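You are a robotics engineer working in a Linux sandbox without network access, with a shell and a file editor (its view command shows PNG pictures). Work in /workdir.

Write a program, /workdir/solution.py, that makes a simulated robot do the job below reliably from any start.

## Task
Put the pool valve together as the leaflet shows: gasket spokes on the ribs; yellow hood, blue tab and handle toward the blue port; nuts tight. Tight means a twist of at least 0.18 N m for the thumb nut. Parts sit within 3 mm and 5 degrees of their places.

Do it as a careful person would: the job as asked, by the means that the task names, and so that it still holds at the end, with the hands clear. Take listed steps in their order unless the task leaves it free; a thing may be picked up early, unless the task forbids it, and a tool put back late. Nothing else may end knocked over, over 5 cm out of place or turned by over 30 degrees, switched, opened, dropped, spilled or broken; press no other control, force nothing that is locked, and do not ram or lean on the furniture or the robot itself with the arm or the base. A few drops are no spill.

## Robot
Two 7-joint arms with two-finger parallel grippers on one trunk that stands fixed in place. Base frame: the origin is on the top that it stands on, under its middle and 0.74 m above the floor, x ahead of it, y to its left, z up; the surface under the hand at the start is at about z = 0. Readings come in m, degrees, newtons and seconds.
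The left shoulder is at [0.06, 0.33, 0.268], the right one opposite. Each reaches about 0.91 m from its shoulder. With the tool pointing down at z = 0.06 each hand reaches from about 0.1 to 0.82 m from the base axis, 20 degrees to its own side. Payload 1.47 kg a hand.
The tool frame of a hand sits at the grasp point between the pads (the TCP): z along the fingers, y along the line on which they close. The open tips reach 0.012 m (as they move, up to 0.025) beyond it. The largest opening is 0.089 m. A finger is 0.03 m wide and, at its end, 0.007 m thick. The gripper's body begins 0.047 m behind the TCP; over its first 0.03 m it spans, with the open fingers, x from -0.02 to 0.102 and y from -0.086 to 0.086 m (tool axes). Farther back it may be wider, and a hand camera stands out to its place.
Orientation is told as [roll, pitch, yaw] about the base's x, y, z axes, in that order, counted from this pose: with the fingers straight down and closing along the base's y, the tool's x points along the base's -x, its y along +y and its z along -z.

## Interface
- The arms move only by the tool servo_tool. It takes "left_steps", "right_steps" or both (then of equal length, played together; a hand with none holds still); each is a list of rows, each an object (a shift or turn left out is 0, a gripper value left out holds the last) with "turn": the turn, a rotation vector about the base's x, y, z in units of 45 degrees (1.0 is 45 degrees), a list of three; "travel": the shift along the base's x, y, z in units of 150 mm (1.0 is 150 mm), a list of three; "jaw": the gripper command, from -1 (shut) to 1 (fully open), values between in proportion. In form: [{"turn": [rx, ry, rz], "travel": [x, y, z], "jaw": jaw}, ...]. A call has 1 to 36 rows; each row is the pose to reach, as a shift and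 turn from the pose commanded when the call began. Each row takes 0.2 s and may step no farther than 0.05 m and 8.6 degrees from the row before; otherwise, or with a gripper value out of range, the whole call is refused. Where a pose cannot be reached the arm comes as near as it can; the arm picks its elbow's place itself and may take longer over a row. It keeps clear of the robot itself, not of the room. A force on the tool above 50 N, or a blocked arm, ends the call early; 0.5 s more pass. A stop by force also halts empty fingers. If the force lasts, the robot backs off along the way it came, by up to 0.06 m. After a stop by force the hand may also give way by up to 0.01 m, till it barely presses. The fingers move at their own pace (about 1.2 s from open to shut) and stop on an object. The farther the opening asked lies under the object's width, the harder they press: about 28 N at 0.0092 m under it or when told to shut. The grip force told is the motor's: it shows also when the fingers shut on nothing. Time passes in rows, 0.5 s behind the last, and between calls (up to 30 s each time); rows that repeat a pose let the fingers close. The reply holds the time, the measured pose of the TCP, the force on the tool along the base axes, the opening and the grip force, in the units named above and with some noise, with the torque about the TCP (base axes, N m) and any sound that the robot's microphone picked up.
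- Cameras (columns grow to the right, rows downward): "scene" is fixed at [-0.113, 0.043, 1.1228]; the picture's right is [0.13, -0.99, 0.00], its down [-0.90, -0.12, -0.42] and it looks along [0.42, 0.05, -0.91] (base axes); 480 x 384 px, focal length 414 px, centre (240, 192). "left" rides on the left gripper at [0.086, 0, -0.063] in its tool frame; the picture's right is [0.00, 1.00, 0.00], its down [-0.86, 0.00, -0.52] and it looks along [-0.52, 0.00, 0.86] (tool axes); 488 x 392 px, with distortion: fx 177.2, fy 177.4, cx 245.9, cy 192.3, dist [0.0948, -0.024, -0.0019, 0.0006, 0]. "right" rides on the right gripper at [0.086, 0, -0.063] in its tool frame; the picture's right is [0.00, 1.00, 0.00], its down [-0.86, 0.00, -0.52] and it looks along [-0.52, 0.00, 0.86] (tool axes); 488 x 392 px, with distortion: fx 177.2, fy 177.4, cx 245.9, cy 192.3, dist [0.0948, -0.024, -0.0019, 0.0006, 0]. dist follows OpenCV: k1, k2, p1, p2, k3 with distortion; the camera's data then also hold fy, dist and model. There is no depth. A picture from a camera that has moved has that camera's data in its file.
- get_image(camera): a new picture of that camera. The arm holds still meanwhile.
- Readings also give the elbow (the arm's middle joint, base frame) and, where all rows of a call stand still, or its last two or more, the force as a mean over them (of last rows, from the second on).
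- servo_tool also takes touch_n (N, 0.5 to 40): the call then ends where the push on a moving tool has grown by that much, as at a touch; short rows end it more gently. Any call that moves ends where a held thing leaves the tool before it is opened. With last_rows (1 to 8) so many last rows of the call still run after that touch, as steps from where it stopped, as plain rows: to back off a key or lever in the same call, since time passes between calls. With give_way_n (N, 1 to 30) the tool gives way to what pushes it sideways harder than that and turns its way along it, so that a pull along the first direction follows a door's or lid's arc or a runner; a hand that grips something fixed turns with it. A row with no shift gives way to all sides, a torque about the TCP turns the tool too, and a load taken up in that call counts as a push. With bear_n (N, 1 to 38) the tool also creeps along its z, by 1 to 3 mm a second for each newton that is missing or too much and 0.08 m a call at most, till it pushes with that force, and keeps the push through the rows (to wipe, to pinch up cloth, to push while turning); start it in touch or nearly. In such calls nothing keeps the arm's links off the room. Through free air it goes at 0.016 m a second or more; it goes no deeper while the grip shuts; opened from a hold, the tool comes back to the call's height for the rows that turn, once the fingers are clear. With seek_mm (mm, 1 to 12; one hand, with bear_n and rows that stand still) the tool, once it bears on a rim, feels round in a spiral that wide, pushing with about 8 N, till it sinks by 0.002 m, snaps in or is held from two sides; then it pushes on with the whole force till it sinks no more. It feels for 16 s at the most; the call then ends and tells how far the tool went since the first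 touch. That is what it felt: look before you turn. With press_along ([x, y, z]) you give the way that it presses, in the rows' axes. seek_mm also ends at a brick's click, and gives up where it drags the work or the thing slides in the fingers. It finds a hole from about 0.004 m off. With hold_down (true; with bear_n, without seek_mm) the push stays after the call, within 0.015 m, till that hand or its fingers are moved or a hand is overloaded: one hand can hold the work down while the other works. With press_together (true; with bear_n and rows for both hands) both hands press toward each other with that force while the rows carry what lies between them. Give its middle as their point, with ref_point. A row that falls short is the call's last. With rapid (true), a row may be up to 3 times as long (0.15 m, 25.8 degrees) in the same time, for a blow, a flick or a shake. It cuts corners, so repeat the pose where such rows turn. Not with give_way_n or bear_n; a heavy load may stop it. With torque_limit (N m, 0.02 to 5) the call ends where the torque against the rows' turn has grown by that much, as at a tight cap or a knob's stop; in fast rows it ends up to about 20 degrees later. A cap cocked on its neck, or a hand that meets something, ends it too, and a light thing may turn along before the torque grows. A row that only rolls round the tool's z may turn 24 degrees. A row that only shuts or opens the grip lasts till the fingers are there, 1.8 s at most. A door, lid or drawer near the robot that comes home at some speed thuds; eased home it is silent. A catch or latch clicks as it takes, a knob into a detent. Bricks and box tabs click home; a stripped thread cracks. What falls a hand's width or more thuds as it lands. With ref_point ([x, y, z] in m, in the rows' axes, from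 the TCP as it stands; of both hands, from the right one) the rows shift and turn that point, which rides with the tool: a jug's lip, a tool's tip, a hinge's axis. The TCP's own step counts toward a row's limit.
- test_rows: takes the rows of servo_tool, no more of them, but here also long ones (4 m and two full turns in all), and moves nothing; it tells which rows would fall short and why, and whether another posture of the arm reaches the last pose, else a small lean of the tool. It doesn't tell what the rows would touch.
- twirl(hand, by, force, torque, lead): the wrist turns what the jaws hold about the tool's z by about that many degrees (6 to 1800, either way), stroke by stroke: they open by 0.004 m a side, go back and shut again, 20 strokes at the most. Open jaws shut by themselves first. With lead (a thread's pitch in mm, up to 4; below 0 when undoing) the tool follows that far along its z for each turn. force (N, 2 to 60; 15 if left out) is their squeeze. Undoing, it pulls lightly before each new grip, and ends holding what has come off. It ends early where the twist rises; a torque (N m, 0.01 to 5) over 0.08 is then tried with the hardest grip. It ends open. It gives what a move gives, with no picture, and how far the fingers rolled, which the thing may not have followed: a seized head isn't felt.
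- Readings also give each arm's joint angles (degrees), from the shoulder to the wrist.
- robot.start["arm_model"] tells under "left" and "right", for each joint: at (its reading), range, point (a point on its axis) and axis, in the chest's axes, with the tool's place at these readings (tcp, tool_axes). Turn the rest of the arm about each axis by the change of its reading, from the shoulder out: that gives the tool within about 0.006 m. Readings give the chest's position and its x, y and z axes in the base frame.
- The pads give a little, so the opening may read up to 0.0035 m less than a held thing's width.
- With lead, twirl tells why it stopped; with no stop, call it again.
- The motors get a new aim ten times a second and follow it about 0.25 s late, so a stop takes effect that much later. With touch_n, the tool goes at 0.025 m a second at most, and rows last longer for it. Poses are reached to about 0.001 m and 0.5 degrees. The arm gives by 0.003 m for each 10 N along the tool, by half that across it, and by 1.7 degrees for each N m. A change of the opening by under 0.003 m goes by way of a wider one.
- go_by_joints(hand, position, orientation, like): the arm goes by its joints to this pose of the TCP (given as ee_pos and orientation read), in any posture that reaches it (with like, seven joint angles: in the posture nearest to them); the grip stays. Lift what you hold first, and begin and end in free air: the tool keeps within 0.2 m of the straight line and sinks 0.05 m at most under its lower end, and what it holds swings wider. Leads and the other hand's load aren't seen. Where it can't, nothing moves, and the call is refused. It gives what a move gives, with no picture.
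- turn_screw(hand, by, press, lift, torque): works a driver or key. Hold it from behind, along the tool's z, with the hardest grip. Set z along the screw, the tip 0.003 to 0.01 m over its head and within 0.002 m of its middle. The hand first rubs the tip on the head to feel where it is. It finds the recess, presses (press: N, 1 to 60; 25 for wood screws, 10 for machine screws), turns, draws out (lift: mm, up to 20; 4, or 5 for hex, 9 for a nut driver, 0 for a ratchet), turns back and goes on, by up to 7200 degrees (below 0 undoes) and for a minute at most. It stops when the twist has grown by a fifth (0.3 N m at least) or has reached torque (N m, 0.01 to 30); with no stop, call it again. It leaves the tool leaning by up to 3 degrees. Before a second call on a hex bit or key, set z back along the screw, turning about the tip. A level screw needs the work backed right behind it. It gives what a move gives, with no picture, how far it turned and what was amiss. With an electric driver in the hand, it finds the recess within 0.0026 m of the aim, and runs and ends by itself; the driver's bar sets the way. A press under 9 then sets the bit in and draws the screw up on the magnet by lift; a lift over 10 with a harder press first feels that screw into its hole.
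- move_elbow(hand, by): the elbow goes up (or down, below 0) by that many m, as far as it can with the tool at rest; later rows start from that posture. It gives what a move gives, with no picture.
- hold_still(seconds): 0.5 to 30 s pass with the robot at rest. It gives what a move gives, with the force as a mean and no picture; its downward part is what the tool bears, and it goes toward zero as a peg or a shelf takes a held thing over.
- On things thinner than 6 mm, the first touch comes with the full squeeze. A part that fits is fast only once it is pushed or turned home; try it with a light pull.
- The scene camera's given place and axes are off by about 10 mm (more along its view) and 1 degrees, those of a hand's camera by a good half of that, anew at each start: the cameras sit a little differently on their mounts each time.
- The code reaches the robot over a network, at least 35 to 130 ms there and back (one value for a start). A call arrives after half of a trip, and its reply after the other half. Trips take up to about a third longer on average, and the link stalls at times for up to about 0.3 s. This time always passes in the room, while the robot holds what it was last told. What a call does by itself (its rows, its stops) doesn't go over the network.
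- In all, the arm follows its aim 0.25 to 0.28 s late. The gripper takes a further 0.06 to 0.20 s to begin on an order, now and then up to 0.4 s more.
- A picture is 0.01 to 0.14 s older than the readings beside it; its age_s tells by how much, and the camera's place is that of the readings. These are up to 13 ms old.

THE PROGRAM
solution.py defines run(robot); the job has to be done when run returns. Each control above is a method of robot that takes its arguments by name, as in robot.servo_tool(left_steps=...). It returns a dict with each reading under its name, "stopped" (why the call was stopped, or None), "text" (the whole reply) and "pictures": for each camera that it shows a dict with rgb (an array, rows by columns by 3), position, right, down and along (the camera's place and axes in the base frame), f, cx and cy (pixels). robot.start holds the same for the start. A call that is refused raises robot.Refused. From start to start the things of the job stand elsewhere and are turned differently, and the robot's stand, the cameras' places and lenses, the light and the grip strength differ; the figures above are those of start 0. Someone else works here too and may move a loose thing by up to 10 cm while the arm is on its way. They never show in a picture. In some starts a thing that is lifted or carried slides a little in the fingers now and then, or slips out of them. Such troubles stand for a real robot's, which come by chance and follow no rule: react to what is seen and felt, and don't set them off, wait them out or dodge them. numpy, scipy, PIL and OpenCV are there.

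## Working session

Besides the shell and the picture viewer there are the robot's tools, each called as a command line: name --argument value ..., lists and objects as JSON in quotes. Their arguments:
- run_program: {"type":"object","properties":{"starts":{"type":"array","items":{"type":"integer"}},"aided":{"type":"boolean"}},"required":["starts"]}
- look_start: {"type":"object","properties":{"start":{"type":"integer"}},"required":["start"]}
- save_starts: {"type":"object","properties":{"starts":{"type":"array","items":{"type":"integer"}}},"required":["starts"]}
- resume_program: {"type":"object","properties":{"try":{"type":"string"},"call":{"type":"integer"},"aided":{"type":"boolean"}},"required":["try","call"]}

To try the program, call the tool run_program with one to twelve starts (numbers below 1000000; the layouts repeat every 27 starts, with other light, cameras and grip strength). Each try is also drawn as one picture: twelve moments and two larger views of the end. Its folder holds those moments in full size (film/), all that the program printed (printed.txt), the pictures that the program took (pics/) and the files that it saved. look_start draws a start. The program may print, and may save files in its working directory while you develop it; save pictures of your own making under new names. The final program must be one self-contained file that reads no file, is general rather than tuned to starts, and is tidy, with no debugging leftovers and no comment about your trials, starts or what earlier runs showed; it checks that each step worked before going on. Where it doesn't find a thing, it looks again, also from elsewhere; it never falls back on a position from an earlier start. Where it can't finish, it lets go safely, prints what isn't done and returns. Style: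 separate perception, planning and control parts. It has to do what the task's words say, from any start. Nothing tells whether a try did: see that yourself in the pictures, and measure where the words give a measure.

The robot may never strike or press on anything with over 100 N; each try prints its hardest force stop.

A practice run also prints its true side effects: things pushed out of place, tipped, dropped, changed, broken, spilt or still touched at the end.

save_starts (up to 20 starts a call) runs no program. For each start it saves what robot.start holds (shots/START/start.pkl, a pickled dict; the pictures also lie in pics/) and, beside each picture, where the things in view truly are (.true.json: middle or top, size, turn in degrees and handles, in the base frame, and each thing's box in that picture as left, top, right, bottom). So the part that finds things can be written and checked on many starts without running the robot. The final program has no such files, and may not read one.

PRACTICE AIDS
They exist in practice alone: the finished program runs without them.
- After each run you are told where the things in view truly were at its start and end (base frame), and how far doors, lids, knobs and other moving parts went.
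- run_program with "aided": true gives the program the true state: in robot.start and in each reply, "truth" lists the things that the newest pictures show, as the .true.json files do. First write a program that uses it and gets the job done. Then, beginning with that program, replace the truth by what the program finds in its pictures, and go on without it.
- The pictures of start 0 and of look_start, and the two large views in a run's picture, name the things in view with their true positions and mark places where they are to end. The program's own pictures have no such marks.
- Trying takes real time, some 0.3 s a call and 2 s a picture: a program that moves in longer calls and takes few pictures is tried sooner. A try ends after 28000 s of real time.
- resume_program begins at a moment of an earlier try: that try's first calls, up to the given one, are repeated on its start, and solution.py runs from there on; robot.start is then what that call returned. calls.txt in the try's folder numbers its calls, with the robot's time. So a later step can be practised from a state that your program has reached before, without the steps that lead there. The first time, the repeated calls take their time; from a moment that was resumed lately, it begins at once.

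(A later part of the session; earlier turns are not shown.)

View /tmp/m1.png

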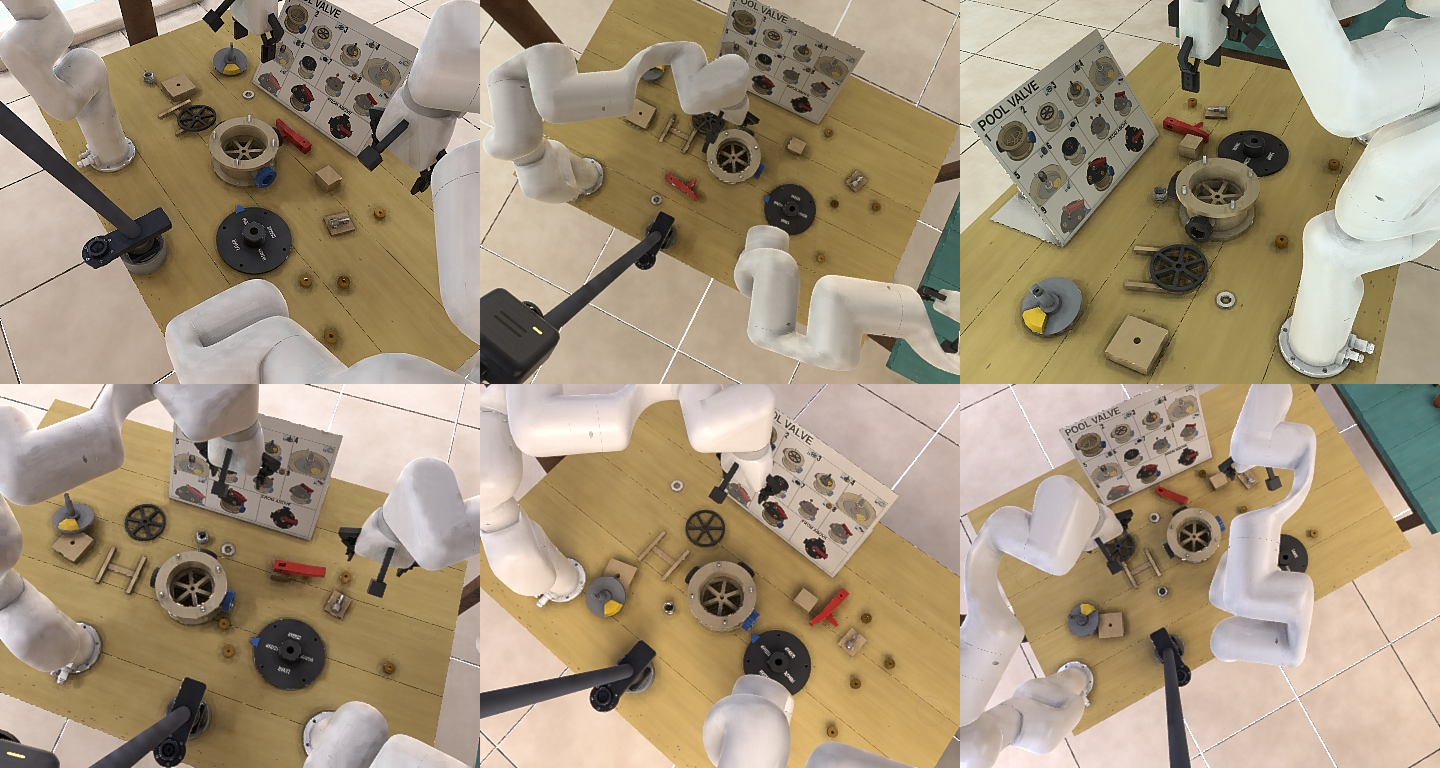

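View /tmp/m2.png

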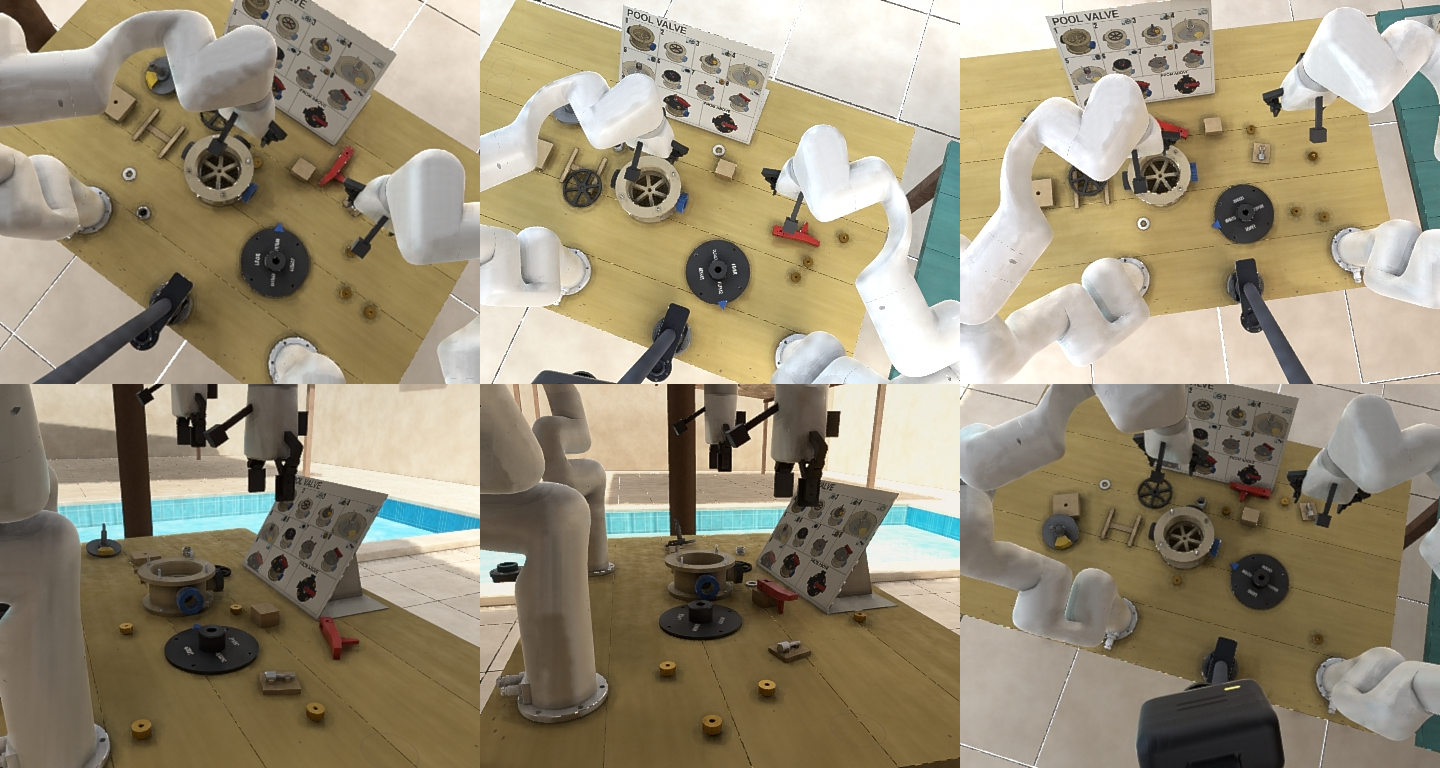

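save_starts --starts '[20,21,22,23,24,25,26,27,28,29,30,31,32,33,34,35,36,37,38,39]'

```text
shots/20: start.pkl, pics/000_scene.true.json, pics/000_right.true.json, pics/000_left.true.json
shots/21: start.pkl, pics/000_scene.true.json, pics/000_right.true.json, pics/000_left.true.json
shots/22: start.pkl, pics/000_scene.true.json, pics/000_right.true.json, pics/000_left.true.json
shots/23: start.pkl, pics/000_scene.true.json, pics/000_right.true.json, pics/000_left.true.json
shots/24: start.pkl, pics/000_scene.true.json, pics/000_right.true.json, pics/000_left.true.json
shots/25: start.pkl, pics/000_scene.true.json, pics/000_right.true.json, pics/000_left.true.json
shots/26: start.pkl, pics/000_scene.true.json, pics/000_right.true.json, pics/000_left.true.json
shots/27: start.pkl, pics/000_scene.true.json, pics/000_right.true.json, pics/000_left.true.json
shots/28: start.pkl, pics/000_scene.true.json, pics/000_right.true.json, pics/000_left.true.json
shots/29: start.pkl, pics/000_scene.true.json, pics/000_right.true.json, pics/000_left.true.json
shots/30: start.pkl, pics/000_scene.true.json, pics/000_right.true.json, pics/000_left.true.json
shots/31: start.pkl, pics/000_scene.true.json, pics/000_right.true.json, pics/000_left.true.json
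shots/32: start.pkl, pics/000_scene.true.json, pics/000_right.true.json, pics/000_left.true.json
shots/33: start.pkl, pics/000_scene.true.json, pics/000_right.true.json, pics/000_left.true.json
shots/34: start.pkl, pics/000_scene.true.json, pics/000_right.true.json, pics/000_left.true.json
shots/35: start.pkl, pics/000_scene.true.json, pics/000_right.true.json, pics/000_left.true.json
shots/36: start.pkl, pics/000_scene.true.json, pics/000_right.true.json, pics/000_left.true.json
shots/37: start.pkl, pics/000_scene.true.json, pics/000_right.true.json, pics/000_left.true.json
shots/38: start.pkl, pics/000_scene.true.json, pics/000_right.true.json, pics/000_left.true.json
shots/39: start.pkl, pics/000_scene.true.json, pics/000_right.true.json, pics/000_left.true.json
```

```bash
cd /workdir; python3 -c "
import json,glob
for i in range(20,27):
    seen={}
    for s in (i,):
      for c in ['scene','left','right']:
        for t in json.load(open(f'shots/{s}/pics/000_{c}.true.json'))['things']:
            seen[(t['name'],tuple(t['centre']))]=t
    print('---',i, ' | '.join(f\"{seen[k]['name'].split()[-1] if 'rest' not in k[0] else k[0]} {seen[k]['centre']} {seen[k]['yaw']:.0f}/{seen[k]['tilt']}\" for k in sorted(seen)))
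import cv2,numpy as np
ims=[cv2.imread(f'shots/{i}/pics/000_scene.png') for i in range(18,30)]
cv2.imwrite('/tmp/m0.png',np.vstack([np.hstack(ims[k:k+4]) for k in (0,4,8)]))
import pickle
for i in range(0,30,3):
    d=pickle.load(open(f'shots/{i}/start.pkl','rb'))
    print(i,d['left_ee_pos'],d['right_ee_pos'],d['left_orientation'],d['chest position'],d['arm_model']['left']['point'][0],d['arm_model']['right']['point'][0],{k:(v['f'],v['cx'],v['cy'],v['rgb'].shape[:2]) for k,v in d['pictures'].items()})
print(d['pictures']['left'].keys())
"
```

```text
--- 20 gasket rest [0.34, 0.41, 0.006] -90/0 | pin [0.512, -0.093, 0.018] -111/90 | handle rest [0.48, 0.026, 0.017] -90/0 | leaflet [0.634, 0.227, 0.133] -88/0 | holder [0.512, -0.093, 0.009] -111/0 | rotor rest [0.34, 0.56, 0.011] -90/0 | gasket [0.444, 0.313, 0.004] -89/0 | washer [0.238, 0.253, 0.003] 125/0 | nut [0.274, -0.161, 0.009] -128/0 | nut [0.399, -0.307, 0.009] 147/0 | nut [0.413, -0.082, 0.009] 63/0 | cover [0.211, 0.037, 0.021] 65/0 | handle [0.643, -0.171, 0.013] 123/90 | rotor [0.227, 0.399, 0.052] -169/16 | spring [0.464, 0.43, 0.012] -68/0
--- 21 gasket rest [0.285, 0.376, 0.006] -98/0 | pin [0.418, -0.217, 0.018] -107/90 | handle rest [0.43, -0.024, 0.017] -90/0 | leaflet [0.61, 0.193, 0.133] -98/0 | holder [0.418, -0.217, 0.009] -107/0 | gasket [0.282, 0.331, 0.016] -35/0 | washer [0.108, 0.118, 0.003] 86/0 | nut [0.166, -0.151, 0.009] -172/0 | nut [0.22, -0.303, 0.009] 19/0 | nut [0.396, -0.288, 0.009] -121/0 | nut [0.427, 0.157, 0.009] 118/0 | cover [0.295, -0.047, 0.021] 94/0 | handle [0.484, -0.132, 0.013] 175/90 | rotor [0.421, 0.562, 0.052] -127/16 | spring [0.423, 0.33, 0.012] 24/0
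--- 22 gasket rest [0.34, 0.31, 0.006] -90/0 | pin [0.453, -0.319, 0.018] -66/90 | handle rest [0.48, -0.074, 0.017] -90/0 | leaflet [0.687, 0.099, 0.133] -91/0 | holder [0.453, -0.319, 0.009] -66/0 | gasket [0.492, 0.205, 0.004] -84/0 | washer [0.459, 0.132, 0.003] -76/0 | nut [0.194, -0.23, 0.009] 12/0 | nut [0.378, -0.257, 0.009] 93/0 | nut [0.387, -0.18, 0.009] -73/0 | nut [0.525, -0.233, 0.009] -85/0 | cover [0.218, -0.023, 0.021] 96/0 | handle [0.48, 0.008, 0.013] 116/90 | rotor [0.464, 0.529, 0.055] 161/21 | spring [0.541, 0.305, 0.012] 138/0
--- 23 gasket rest [0.34, 0.21, 0.006] -90/0 | pin [0.395, -0.401, 0.018] -107/90 | handle rest [0.48, -0.174, 0.017] -90/0 | leaflet [0.687, -0.052, 0.133] -89/0 | holder [0.395, -0.401, 0.009] -107/0 | gasket [0.502, 0.357, 0.004] -84/0 | nut [0.315, -0.484, 0.009] -90/0 | nut [0.325, -0.413, 0.009] 69/0 | nut [0.458, -0.244, 0.009] -28/0 | nut [0.573, -0.308, 0.009] -32/0 | cover [0.335, -0.235, 0.021] 90/0 | handle [0.098, -0.159, 0.013] 89/90 | rotor [0.249, 0.401, 0.052] -75/16 | spring [0.457, 0.145, 0.012] -83/0
--- 24 gasket rest [0.334, 0.32, 0.006] -105/0 | pin [0.5, -0.27, 0.018] -94/90 | handle rest [0.479, 0.027, 0.017] -58/0 | leaflet [0.689, 0.141, 0.133] -92/0 | holder [0.5, -0.27, 0.009] -94/0 | rotor rest [0.34, 0.46, 0.011] -90/0 | gasket [0.321, 0.28, 0.016] -108/0 | washer [0.457, 0.508, 0.003] 70/0 | nut [0.24, -0.282, 0.009] -156/0 | nut [0.394, -0.174, 0.009] 173/0 | nut [0.4, -0.362, 0.009] 177/0 | nut [0.488, -0.343, 0.009] -2/0 | cover [0.217, -0.135, 0.021] -177/0 | handle [0.504, -0.012, 0.03] -58/0 | rotor [0.504, 0.219, 0.052] -63/16 | spring [0.517, 0.349, 0.012] 42/0
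--- 25 gasket rest [0.34, 0.16, 0.006] -90/0 | pin [0.441, -0.441, 0.018] -80/90 | leaflet [0.661, -0.022, 0.133] -92/0 | gasket [0.482, 0.295, 0.004] -81/0 | washer [0.479, 0.018, 0.003] -91/0 | nut [0.158, -0.373, 0.009] -105/0 | nut [0.169, -0.447, 0.009] 84/0 | nut [0.22, -0.524, 0.009] -131/0 | nut [0.613, -0.465, 0.009] -160/0 | cover [0.315, -0.228, 0.021] -105/0 | handle [0.518, -0.246, 0.03] -86/0 | rotor [0.174, 0.028, 0.052] -63/16 | spring [0.475, 0.08, 0.012] 54/0
--- 26 gasket rest [0.34, 0.31, 0.006] -90/0 | pin [0.346, -0.333, 0.018] -64/90 | handle rest [0.48, -0.074, 0.017] -90/0 | leaflet [0.679, 0.1, 0.133] -90/0 | holder [0.346, -0.333, 0.009] -64/0 | gasket [0.295, 0.3, 0.016] 11/0 | washer [0.459, 0.316, 0.003] 56/0 | nut [0.253, -0.342, 0.009] 153/0 | nut [0.369, -0.231, 0.009] -162/0 | nut [0.517, -0.166, 0.009] -47/0 | nut [0.593, -0.17, 0.009] 58/0 | cover [0.312, -0.09, 0.021] -176/0 | handle [0.475, 0.191, 0.013] 162/90 | rotor [0.194, 0.54, 0.052] -91/16 | spring [0.329, 0.481, 0.012] 8/0
0 [0.5274, 0.0845, 0.3526] [0.3868, -0.2538, 0.3174] [0.0, 0.0, 0.0] [0.0001, -0.0, 0.268] [0.06, 0.33, 0.0] [0.06, -0.33, 0.0] {'scene': (414.0, 240.0, 192.0, (384, 480)), 'right': (177.2, 245.9, 192.3, (392, 488)), 'left': (177.2, 245.9, 192.3, (392, 488))}
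3 [0.4623, 0.0158, 0.3764] [0.4135, -0.4795, 0.3094] [0.0, 0.0, 0.0] [0.0001, 0.0, 0.268] [0.06, 0.33, 0.0] [0.06, -0.33, 0.0] {'scene': (406.9, 240.0, 192.0, (384, 480)), 'right': (177.2, 245.9, 192.3, (392, 488)), 'left': (177.2, 245.9, 192.3, (392, 488))}
6 [0.3757, 0.1111, 0.3456] [0.4108, -0.2677, 0.3032] [0.0, 0.0, 0.0] [0.0001, -0.0001, 0.2681] [0.06, 0.33, 0.0] [0.06, -0.33, 0.0] {'scene': (414.6, 240.0, 192.0, (384, 480)), 'right': (177.2, 245.9, 192.3, (392, 488)), 'left': (177.2, 245.9, 192.3, (392, 488))}
9 [0.4615, 0.035, 0.3437] [0.3716, -0.2761, 0.3341] [0.0, -0.1, 0.0] [-0.0001, -0.0001, 0.268] [0.06, 0.33, 0.0] [0.06, -0.33, 0.0] {'scene': (456.3, 240.0, 192.0, (384, 480)), 'right': (177.2, 245.9, 192.3, (392, 488)), 'left': (177.2, 245.9, 192.3, (392, 488))}
12 [0.3879, 0.0544, 0.3148] [0.3899, -0.2492, 0.2946] [0.0, 0.0, 0.0] [-0.0, -0.0001, 0.2682] [0.06, 0.33, 0.0] [0.06, -0.33, 0.0] {'scene': (420.7, 240.0, 192.0, (384, 480)), 'right': (177.2, 245.9, 192.3, (392, 488)), 'left': (177.2, 245.9, 192.3, (392, 488))}
15 [0.3805, 0.0925, 0.3668] [0.4198, -0.1948, 0.3008] [0.0, 0.0, 0.0] [0.0003, 0.0001, 0.2679] [0.06, 0.33, 0.0] [0.06, -0.33, 0.0] {'scene': (433.1, 240.0, 192.0, (384, 480)), 'right': (177.2, 245.9, 192.3, (392, 488)), 'left': (177.2, 245.9, 192.3, (392, 488))}
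18 [0.5268, 0.0868, 0.3635] [0.348, -0.1795, 0.3871] [0.0, 0.0, 0.0] [0.0, -0.0, 0.2679] [0.06, 0.33, 0.0] [0.06, -0.33, 0.0] {'scene': (527.5, 240.0, 192.0, (384, 480)), 'right': (177.2, 245.9, 192.3, (392, 488)), 'left': (177.2, 245.9, 192.3, (392, 488))}
21 [0.3665, 0.1378, 0.3633] [0.3775, -0.2675, 0.3532] [0.0, 0.0, 0.0] [0.0, 0.0001, 0.2679] [0.06, 0.33, 0.0] [0.06, -0.33, 0.0] {'scene': (471.7, 240.0, 192.0, (384, 480)), 'right': (177.2, 245.9, 192.3, (392, 488)), 'left': (177.2, 245.9, 192.3, (392, 488))}
24 [0.3509, 0.1738, 0.3362] [0.4251, -0.1834, 0.2838] [0.0, 0.0, 0.0] [0.0, -0.0, 0.2681] [0.06, 0.33, 0.0] [0.06, -0.33, 0.0] {'scene': (440.6, 240.0, 192.0, (384, 480)), 'right': (177.2, 245.9, 192.3, (392, 488)), 'left': (177.2, 245.9, 192.3, (392, 488))}
27 [0.3834, 0.0795, 0.3297] [0.3806, -0.2628, 0.3557] [0.0, 0.0, 0.0] [-0.0001, 0.0002, 0.2679] [0.06, 0.33, 0.0] [0.06, -0.33, 0.0] {'scene': (462.9, 240.0, 192.0, (384, 480)), 'right': (177.2, 245.9, 192.3, (392, 488)), 'left': (177.2, 245.9, 192.3, (392, 488))}
dict_keys(['position', 'right', 'down', 'along', 'f', 'cx', 'cy', 'fy', 'dist', 'model', 'age_s', 'rgb'])
```

View /tmp/m0.png

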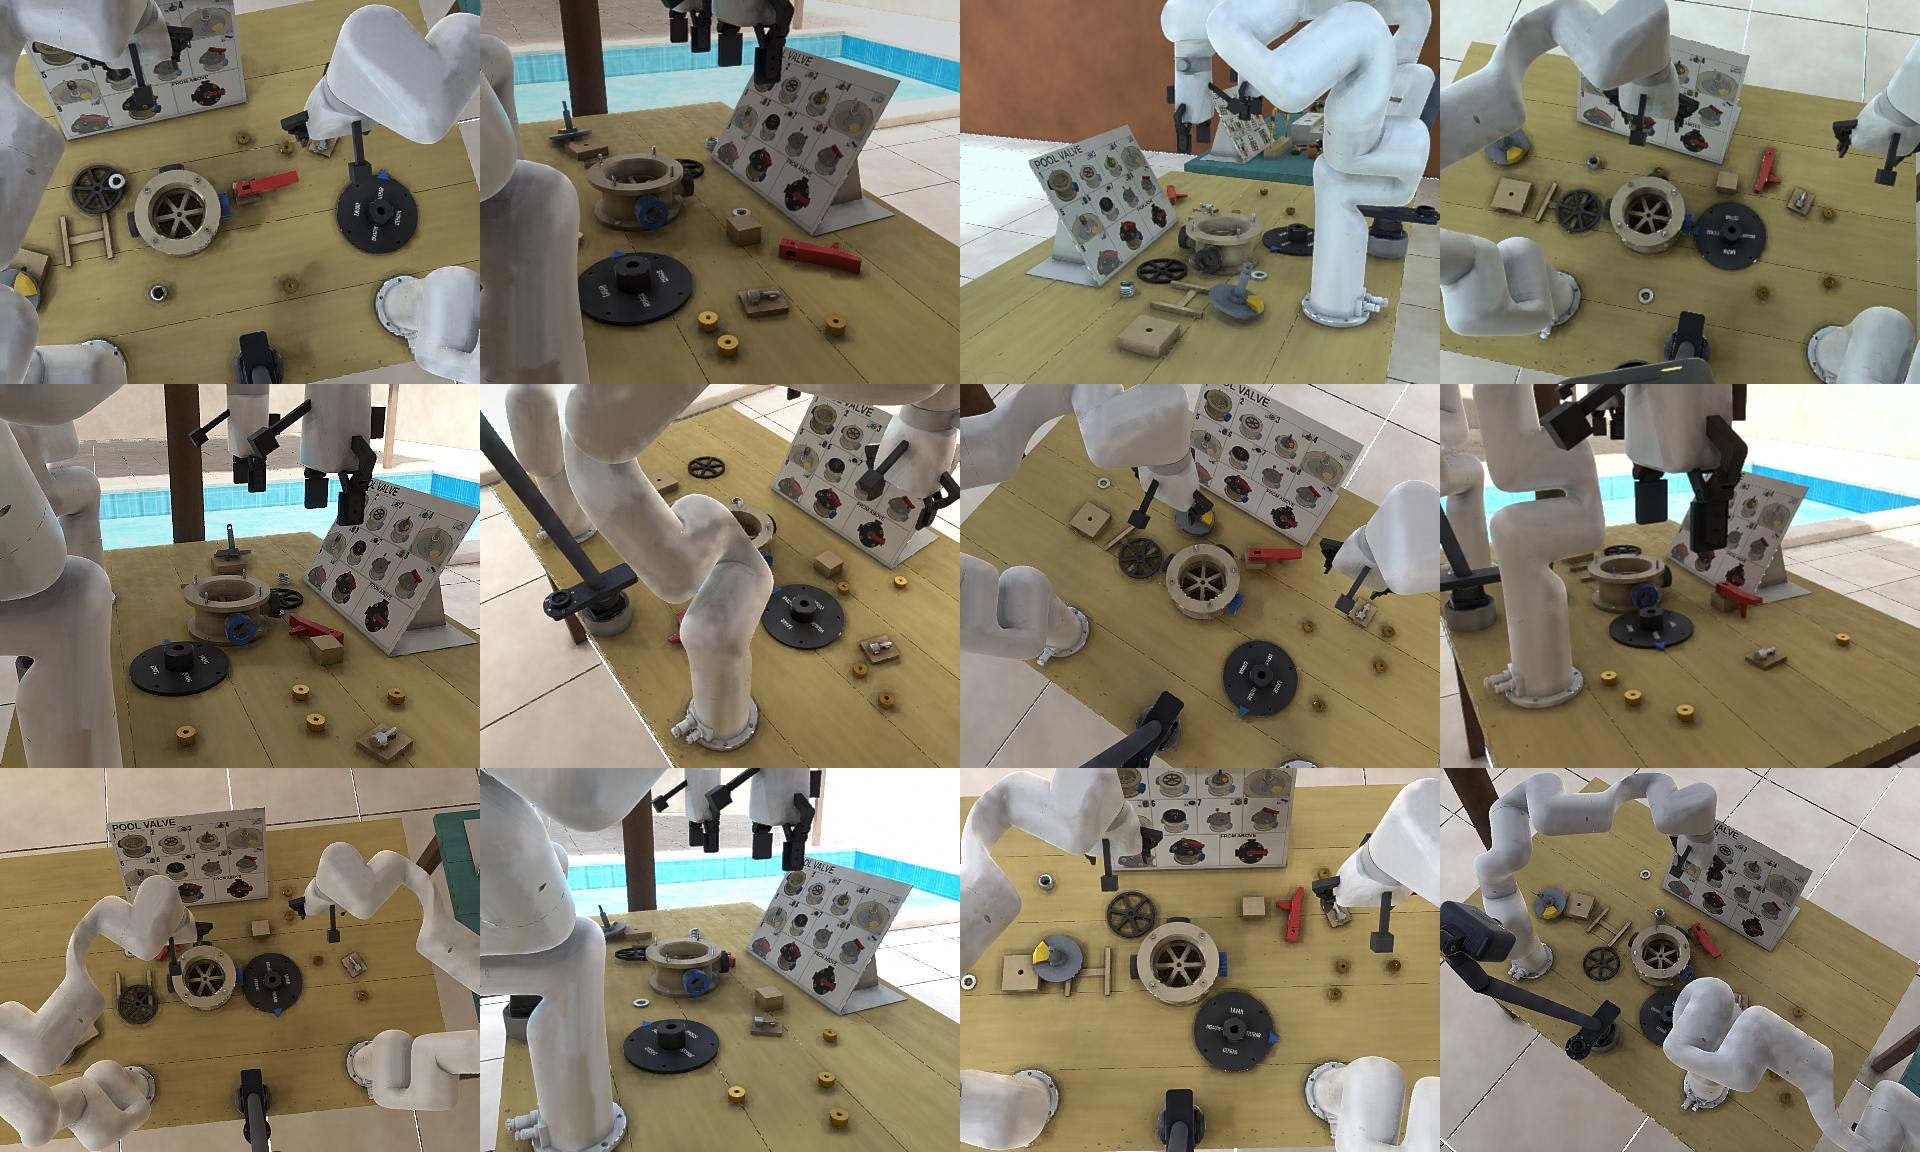

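```bash
mkdir -p /workdir/dev && cd /workdir && cat > dev/xlib.py <<'EOF'
import numpy as np, time, pickle
from scipy.spatial.transform import Rotation as Rot
R0=np.diag([-1.,1,-1])
def rpy(r,p,y): return Rot.from_euler('xyz',[r,p,y],degrees=True).as_matrix()@R0
class Arm:
    def __init__(s,robot,side):
        s.robot=robot; s.side=side; s.upd(robot.start); s.cp=s.p.copy(); s.cR=s.R.copy(); s.jaw=1.
    def upd(s,r):
        s.r=r; s.p=np.array(r[s.side+'_ee_pos']); s.R=rpy(*r[s.side+'_orientation']); s.q=r[s.side+'_joint angles']; s.F=np.array(r[s.side+'_contact_force']); s.gap=r[s.side+'_finger_gap']
    def go(s,p=None,R=None,jaw=None,step=0.04,astep=8,hold=0,**kw):
        p=s.cp if p is None else np.array(p,float); R=s.cR if R is None else R
        if jaw is not None: s.jaw=jaw
        while True:
            d=p-s.cp; w=Rot.from_matrix(R@s.cR.T).as_rotvec()
            n=max(1,int(np.ceil(max(np.linalg.norm(d)/step,np.degrees(np.linalg.norm(w))/astep))))
            m=min(n,36-hold)
            rows=[dict(travel=list(d*k/n/0.15),turn=list(np.degrees(w)*k/n/45),jaw=s.jaw) for k in list(range(1,m+1))+[m]*hold]
            r=s.robot.servo_tool(**{s.side+'_steps':rows},**kw); s.upd(r)
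            s.cp=s.cp+d*m/n; s.cR=Rot.from_rotvec(w*m/n).as_matrix()@s.cR
            if r['stopped']:
                print('STOP',r['stopped']); s.cp=s.p.copy(); s.cR=s.R.copy(); return r
            if m==n: return r
    def look(s):
        r=s.robot.get_image(camera=s.side); s.upd(r); return r['pictures'][s.side]
    def camgo(s,target,dist,R,**kw):
        cam=np.array(target)-dist*(R@np.array([-0.518,0,0.855]))
        return s.go(cam-R@np.array([0.086,0,-0.063]),R,**kw)
EOF
cat dev/xlib.py > solution.py; cat >> solution.py <<'EOF'
def run(robot):
    L=Arm(robot,'left'); Rr=Arm(robot,'right')
    t=time.time()
    r=L.go([0.45,0.05,0.30],rpy(0,-25,0)); print(r['text']); print(r.keys(), r['pictures'].keys(), time.time()-t)
    t=time.time();r=robot.get_image(camera='left'); print(r['text'],r.keys(),time.time()-t)
    for z,x in ((0.21,0.70),(0.135,0.655),(0.06,0.615)):
        for y in (0.19,0.09,-0.01,-0.11):
            L.camgo([x-0.07*(y-0.046),y,z],0.17,rpy(0,-25,0)); L.look(); print(L.p,L.cp,L.q,L.r['clock'])
    L.go([0.45,0.05,0.30])
    for yaw in (0,60,-60):
        L.camgo([0.34,0.09,0.06],0.22,rpy(0,0,yaw)); L.look(); print(L.p,L.cp,L.q,L.r['clock'])
    L.camgo([0.34,0.09,0.06],0.2,rpy(0,31,0)); L.look(); print(L.p,L.cp,L.q,L.r['clock'])
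    print(r.get('truth'))
EOF
```

```text
(no output)
```

run_program --starts '[0]' --aided true

```text
start 0: the program crashed; ended at 4 s after 4 calls; force stops 0; side effects: none; picture: runs/003_start0/film.png
truly, at the start (base frame, m): spoked gasket middle [0.263, 0.294, 0.016], turned -37.0 degrees; thrust washer middle [0.22, 0.024, 0.003], turned 65.0 degrees; valve spring middle [0.468, 0.414, 0.012], turned 89.0 degrees; valve cover middle [0.236, -0.152, 0.021], turned 110.0 degrees; valve handle middle [0.47, 0.216, 0.013], turned -53.0 degrees; handle pin middle [0.429, -0.166, 0.018], turned -118.0 degrees; thumb nut middle [0.409, -0.441, 0.009], turned -94.0 degrees; thumb nut middle [0.525, -0.242, 0.009], turned 28.0 degrees; thumb nut middle [0.442, -0.358, 0.009], turned 146.0 degrees; thumb nut middle [0.291, -0.344, 0.009], turned -170.0 degrees; leaflet middle [0.676, 0.046, 0.133], turned -86.0 degrees; pin holder middle [0.429, -0.166, 0.009], turned -118.0 degrees; handle rest middle [0.48, -0.074, 0.017], turned -90.0 degrees
truly, at the end (base frame, m): spoked gasket middle [0.263, 0.294, 0.016], turned -37.0 degrees; thrust washer middle [0.22, 0.024, 0.003], turned 65.0 degrees; valve spring middle [0.468, 0.414, 0.012], turned 89.0 degrees; valve cover middle [0.236, -0.152, 0.021], turned 110.0 degrees; valve handle middle [0.47, 0.216, 0.013], turned -53.0 degrees; handle pin middle [0.429, -0.166, 0.018], turned -118.0 degrees; thumb nut middle [0.409, -0.441, 0.009], turned -94.0 degrees; thumb nut middle [0.525, -0.242, 0.009], turned 28.0 degrees; thumb nut middle [0.442, -0.358, 0.009], turned 146.0 degrees; thumb nut middle [0.291, -0.344, 0.009], turned -170.0 degrees; leaflet middle [0.676, 0.046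, 0.133], turned -86.0 degrees; pin holder middle [0.429, -0.166, 0.009], turned -118.0 degrees; handle rest middle [0.48, -0.074, 0.017], turned -90.0 degrees
clock: 1.6
left_ee_pos: [0.4492, 0.0492, 0.3005]
left_orientation: [0.3, -24.9, -0.2]
left_contact_force: [0.3, 0.5, 0.5]
left_torque: [-0.03, -0.01, 0.0]
left_finger_gap: 0.0888
left_gripper_force: 0.0
left_joint angles: [12.6, -15.4, 26.9, 126.5, -11.9, 48.5, -133.9]
left_elbow: [0.0264, 0.315, 0.564]
right_ee_pos: [0.3867, -0.2537, 0.3173]
right_orientation: [0.0, 0.0, 0.0]
right_contact_force: [0.7, 0.1, 0.3]
right_torque: [0.03, 0.0, -0.03]
right_finger_gap: 0.0889
right_gripper_force: 0.0
right_joint angles: [73.6, -42.8, -42.4, 127.1, -27.3, 87.6, -138.9]
right_elbow: [0.0459, -0.507, 0.5072]
left joints allow a turn about the tool's z of: [40.0, -350.0]
chest position: [0.0001, -0.0, 0.268]
chest axes: [[1.0, 0.0001, 0.0], [-0.0001, 1.0, 0.0], [0.0, 0.0, 1.0]]
dict_keys(['stopped', 'text', 'clock', 'left_ee_pos', 'left_orientation', 'left_contact_force', 'left_torque', 'left_finger_gap', 'left_gripper_force', 'left_joint angles', 'left_elbow', 'right_ee_pos', 'right_orientation', 'right_contact_force', 'right_torque', 'right_finger_gap', 'right_gripper_force', 'right_joint angles', 'right_elbow', "left joints allow a turn about the tool's z of", 'chest position', 'chest axes', 'truth', 'pictures']) dict_keys([]) 1.000533103942871
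taken dict_keys(['stopped', 'text', 'taken', 'truth', 'pictures']) 1.540135383605957
Traceback (most recent call last):
  File "solution.py", line 35, in run
    L.camgo([x-0.07*(y-0.046),y,z],0.17,rpy(0,-25,0)); L.look(); print(L.p,L.cp,L.q,L.r['clock'])
                                                       ~~~~~~^^
  File "solution.py", line 24, in look
    r=s.robot.get_image(camera=s.side); s.upd(r); return r['pictures'][s.side]
                                        ~~~~~^^^
  File "solution.py", line 9, in upd
    s.r=r; s.p=np.array(r[s.side+'_ee_pos']); s.R=rpy(*r[s.side+'_orientation']); s.q=r[s.side+'_joint angles']; s.F=np.array(r[s.side+'_contact_force']); s.gap=r[s.side+'_finger_gap']
                        ~^^^^^^^^^^^^^^^^^^
KeyError: 'left_ee_pos'
```

```bash
cd /workdir && sed -i "s/r=s.robot.get_image(camera=s.side); s.upd(r); return/r=s.robot.get_image(camera=s.side); return/" dev/xlib.py solution.py; ls runs/003_start0 runs/003_start0/*/; cat runs/003_start0/calls.txt | cut -c1-300
```

```text
runs/003_start0:
calls.txt
film
film.png
pics
printed.txt
solution.py

runs/003_start0/film/:
00_0s.png
01_0s.png
02_0s.png
03_0s.png
04_0s.png
05_0s.png
06_4s.png
07_4s.png
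08_4s.png
09_4s.png
10_4s.png
11_4s.png

runs/003_start0/pics/:
000_left.json
000_left.png
000_right.json
000_right.png
000_scene.json
000_scene.png
002_left.json
002_left.png
004_left.json
004_left.png
1 1.6 s servo_tool
2 1.7 s get_image
3 3.7 s servo_tool
4 3.8 s get_image
```

run_program --starts '[0]' --aided true

```text
start 0: the program ran to its end; ended at 38 s after 35 calls; force stops 0; side effects: none; picture: runs/004_start0/film.png
truly, at the start (base frame, m): spoked gasket middle [0.263, 0.294, 0.016], turned -37.0 degrees; thrust washer middle [0.22, 0.024, 0.003], turned 65.0 degrees; valve spring middle [0.468, 0.414, 0.012], turned 89.0 degrees; valve cover middle [0.236, -0.152, 0.021], turned 110.0 degrees; valve handle middle [0.47, 0.216, 0.013], turned -53.0 degrees; handle pin middle [0.429, -0.166, 0.018], turned -118.0 degrees; thumb nut middle [0.409, -0.441, 0.009], turned -94.0 degrees; thumb nut middle [0.525, -0.242, 0.009], turned 28.0 degrees; thumb nut middle [0.442, -0.358, 0.009], turned 146.0 degrees; thumb nut middle [0.291, -0.344, 0.009], turned -170.0 degrees; leaflet middle [0.676, 0.046, 0.133], turned -86.0 degrees; pin holder middle [0.429, -0.166, 0.009], turned -118.0 degrees; handle rest middle [0.48, -0.074, 0.017], turned -90.0 degrees
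truly, at the end (base frame, m): spoked gasket middle [0.263, 0.294, 0.016], turned -37.0 degrees; thrust washer middle [0.22, 0.024, 0.003], turned 65.0 degrees; valve spring middle [0.468, 0.414, 0.012], turned 89.0 degrees; valve cover middle [0.236, -0.152, 0.021], turned 110.0 degrees; valve handle middle [0.47, 0.216, 0.013], turned -53.0 degrees; handle pin middle [0.429, -0.166, 0.018], turned -118.0 degrees; thumb nut middle [0.409, -0.441, 0.009], turned -94.0 degrees; thumb nut middle [0.525, -0.242, 0.009], turned 28.0 degrees; thumb nut middle [0.442, -0.358, 0.009], turned 146.0 degrees; thumb nut middle [0.291, -0.344, 0.009], turned -170.0 degrees; handle rest middle [0.48, -0.074, 0.017], turned -90.0 degrees; gasket rest middle [0.304, 0.317, 0.006], turned -112.0 degrees; leaflet middle [0.676, 0.046, 0.133], turned -86.0 degrees; pin holder middle [0.429, -0.166, 0.009], turned -118.0 degrees; rotor rest middle [0.301, 0.486, 0.011], turned -89.0 degrees
925039 -0.11        0.13376385] [31.7, 37.4, 15.3, 87.4, -39.0, 43.5, -111.6] 24.5
[0.3111 0.0897 0.1862] [0.31204 0.09    0.1851 ] [30.2, -21.5, 12.8, 144.9, 5.6, 56.2, -140.8] 29.0
[0.3272 0.0652 0.1848] [0.32602    0.06578593 0.1851    ] [21.7, -16.1, 22.0, 139.8, 7.3, 55.5, -81.3] 31.4
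[0.3258 0.1139 0.1845] [0.32602    0.11421407 0.1851    ] [95.4, -35.8, -51.5, 144.4, -30.6, 63.4, -175.2] 35.1
[0.381  0.0906 0.1608] [0.38053797 0.09       0.16163874] [147.9, -30.1, -110.8, 112.2, -8.5, 82.0, -136.2] 37.8
[{'name': 'spoked gasket', 'centre': [0.263, 0.294, 0.016], 'size': [0.113, 0.113, 0.008], 'yaw': -37.0, 'tilt': 7, 'foot_top_z': [0.003, 0.028]}, {'name': 'thrust washer', 'centre': [0.22, 0.024, 0.003], 'size': [0.034, 0.034, 0.006], 'yaw': 65.0, 'tilt': 0, 'foot_top_z': [0.0, 0.006]}, {'name': 'valve spring', 'centre': [0.468, 0.414, 0.012], 'size': [0.031, 0.031, 0.024], 'yaw': 89.0, 'tilt': 0, 'foot_top_z': [0.0, 0.024]}, {'name': 'valve cover', 'centre': [0.236, -0.152, 0.021], 'size': [0.192, 0.176, 0.041], 'yaw': 110.0, 'tilt': 0, 'foot_top_z': [0.0, 0.041]}, {'name': 'valve handle', 'centre': [0.47, 0.216, 0.013], 'size': [0.132, 0.025, 0.06], 'yaw': -53.0, 'tilt': 90, 'foot_top_z': [0.0, 0.025]}, {'name': 'handle pin', 'centre': [0.429, -0.166, 0.018], 'size': [0.016, 0.016, 0.047], 'yaw': -118.0, 'tilt': 90, 'foot_top_z': [0.01, 0.026]}, {'name': 'thumb nut', 'centre': [0.409, -0.441, 0.009], 'size': [0.026, 0.026, 0.017], 'yaw': -94.0, 'tilt': 0, 'foot_top_z': [0.0, 0.017]}, {'name': 'thumb nut', 'centre': [0.525, -0.242, 0.009], 'size': [0.026, 0.026, 0.017], 'yaw': 28.0, 'tilt': 0, 'foot_top_z': [0.0, 0.017]}, {'name': 'thumb nut', 'centre': [0.442, -0.358, 0.009], 'size': [0.026, 0.026, 0.017], 'yaw': 146.0, 'tilt': 0, 'foot_top_z': [0.0, 0.017]}, {'name': 'thumb nut', 'centre': [0.291, -0.344, 0.009], 'size': [0.026, 0.026, 0.017], 'yaw': -170.0, 'tilt': 0, 'foot_top_z': [0.0, 0.017]}, {'name': 'leaflet', 'centre': [0.676, 0.046, 0.133], 'size': [0.42, 0.193, 0.265], 'yaw': -86.0, 'tilt': 0, 'foot_top_z': [0.0, 0.265]}, {'name': 'handle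 rest', 'centre': [0.48, -0.074, 0.017], 'size': [0.05, 0.044, 0.033], 'yaw': -90.0, 'tilt': 0, 'foot_top_z': [0.0, 0.033]}, {'name': 'pin holder', 'centre': [0.429, -0.166, 0.009], 'size': [0.05, 0.06, 0.018], 'yaw': -118.0, 'tilt': 0, 'foot_top_z': [0.0, 0.018]}, {'name': 'gasket rest', 'centre': [0.304, 0.317, 0.006], 'size': [0.1, 0.11, 0.012], 'yaw': -112.0, 'tilt': 0, 'foot_top_z': [0.0, 0.012]}]
```

```bash
cd /workdir; cut -c1-200 runs/004_start0/printed.txt | tail -18; ls runs/004_start0/pics | grep png | tr '\n' ' '; cat > dev/mont.py <<'EOF'
import sys,cv2,numpy as np
def mont(files,out,cols,scale=1,rot=False,crop=None):
    ims=[]
    for f in files:
        im=cv2.imread(f) if isinstance(f,str) else f
        if crop: im=im[crop[1]:crop[3],crop[0]:crop[2]]
        if rot: im=im[::-1,::-1]
        im=cv2.resize(im,None,fx=scale,fy=scale,interpolation=cv2.INTER_CUBIC if scale>1 else cv2.INTER_AREA)
        if isinstance(f,str): cv2.putText(im,f.split('/')[-1][:-4],(3,14),0,0.5,(255,0,255),1)
        ims.append(im)
    h=max(i.shape[0] for i in ims); w=max(i.shape[1] for i in ims)
    ims=[cv2.copyMakeBorder(i,0,h-i.shape[0],0,w-i.shape[1],0) for i in ims]
    while len(ims)%cols: ims.append(ims[0]*0)
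    cv2.imwrite(out,np.vstack([np.hstack(ims[k:k+cols]) for k in range(0,len(ims),cols)]))
EOF
python3 -c "
import sys,glob;sys.path.append('dev');from mont import *
f=sorted(glob.glob('runs/004_start0/pics/*left.png'))[2:]
mont(f[:12],'/tmp/a.png',4,1.7,True,(124,96,364,296))
mont(f[12:],'/tmp/b.png',2,2,False,(44,26,444,346))
"
```

```text
taken dict_keys(['stopped', 'text', 'taken', 'truth', 'pictures']) 1.514516830444336
[0.6536 0.1884 0.2849] [0.65325039 0.19       0.28376385] [2.4, 9.1, 13.5, 105.4, -12.6, 42.3, -157.3] 3.7
[0.6602 0.0903 0.2851] [0.66025039 0.09       0.28376385] [11.0, 17.1, 15.7, 94.5, -20.4, 47.6, -143.8] 5.0
[ 0.6683 -0.0091  0.2847] [ 0.66725039 -0.01        0.28376385] [21.1, 29.4, 16.3, 76.4, -26.2, 56.3, -134.8] 6.4
[ 0.6745 -0.109   0.286 ] [ 0.67425039 -0.11        0.28376385] [34.1, 50.0, 14.8, 41.9, -29.3, 71.3, -132.7] 7.7
[0.6073 0.1905 0.2074] [0.60825039 0.19       0.20876385] [0.8, 5.5, 14.8, 123.2, -16.3, 28.1, -152.0] 10.1
[0.6154 0.0898 0.2077] [0.61525039 0.09       0.20876385] [9.7, 13.8, 17.0, 111.8, -26.0, 34.9, -135.5] 11.4
[ 0.6212 -0.0101  0.2083] [ 0.62225039 -0.01        0.20876385] [19.3, 24.5, 18.0, 96.2, -31.6, 43.4, -125.4] 12.9
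[ 0.6287 -0.1088  0.209 ] [ 0.62925039 -0.11        0.20876385] [29.9, 38.9, 17.8, 73.4, -34.5, 54.3, -120.9] 15.0
[0.569  0.1892 0.1332] [0.56825039 0.19       0.13376385] [0.2, 7.7, 14.6, 134.0, -29.3, 16.2, -138.9] 18.1
[0.5761 0.0917 0.1336] [0.57525039 0.09       0.13376385] [13.4, 14.7, 12.7, 123.1, -35.7, 23.5, -124.3] 20.2
[ 0.5824 -0.0094  0.134 ] [ 0.58225039 -0.01        0.13376385] [22.7, 24.5, 14.3, 108.0, -38.6, 32.8, -115.2] 22.4
[ 0.59   -0.1096  0.1342] [ 0.58925039 -0.11        0.13376385] [31.7, 37.4, 15.3, 87.4, -39.0, 43.5, -111.6] 24.5
[0.3111 0.0897 0.1862] [0.31204 0.09    0.1851 ] [30.2, -21.5, 12.8, 144.9, 5.6, 56.2, -140.8] 29.0
[0.3272 0.0652 0.1848] [0.32602    0.06578593 0.1851    ] [21.7, -16.1, 22.0, 139.8, 7.3, 55.5, -81.3] 31.4
[0.3258 0.1139 0.1845] [0.32602    0.11421407 0.1851    ] [95.4, -35.8, -51.5, 144.4, -30.6, 63.4, -175.2] 35.1
[0.381  0.0906 0.1608] [0.38053797 0.09       0.16163874] [147.9, -30.1, -110.8, 112.2, -8.5, 82.0, -136.2] 37.8
[{'name': 'spoked gasket', 'centre': [0.263, 0.294, 0.016], 'size': [0.113, 0.113, 0.008], 'yaw': -37.0, 'tilt': 7, 'foot_top_z': [0.003, 0.028]}, {'name': 'thrust washer', 'centre': [0.22, 0.024, 0.0
000_left.png 000_right.png 000_scene.png 002_left.png 004_left.png 007_left.png 009_left.png 011_left.png 014_left.png 016_left.png 018_left.png 020_left.png 023_left.png 026_left.png 028_left.png 030_left.png 034_left.png 036_left.png 039_left.png 041_left.png 
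```

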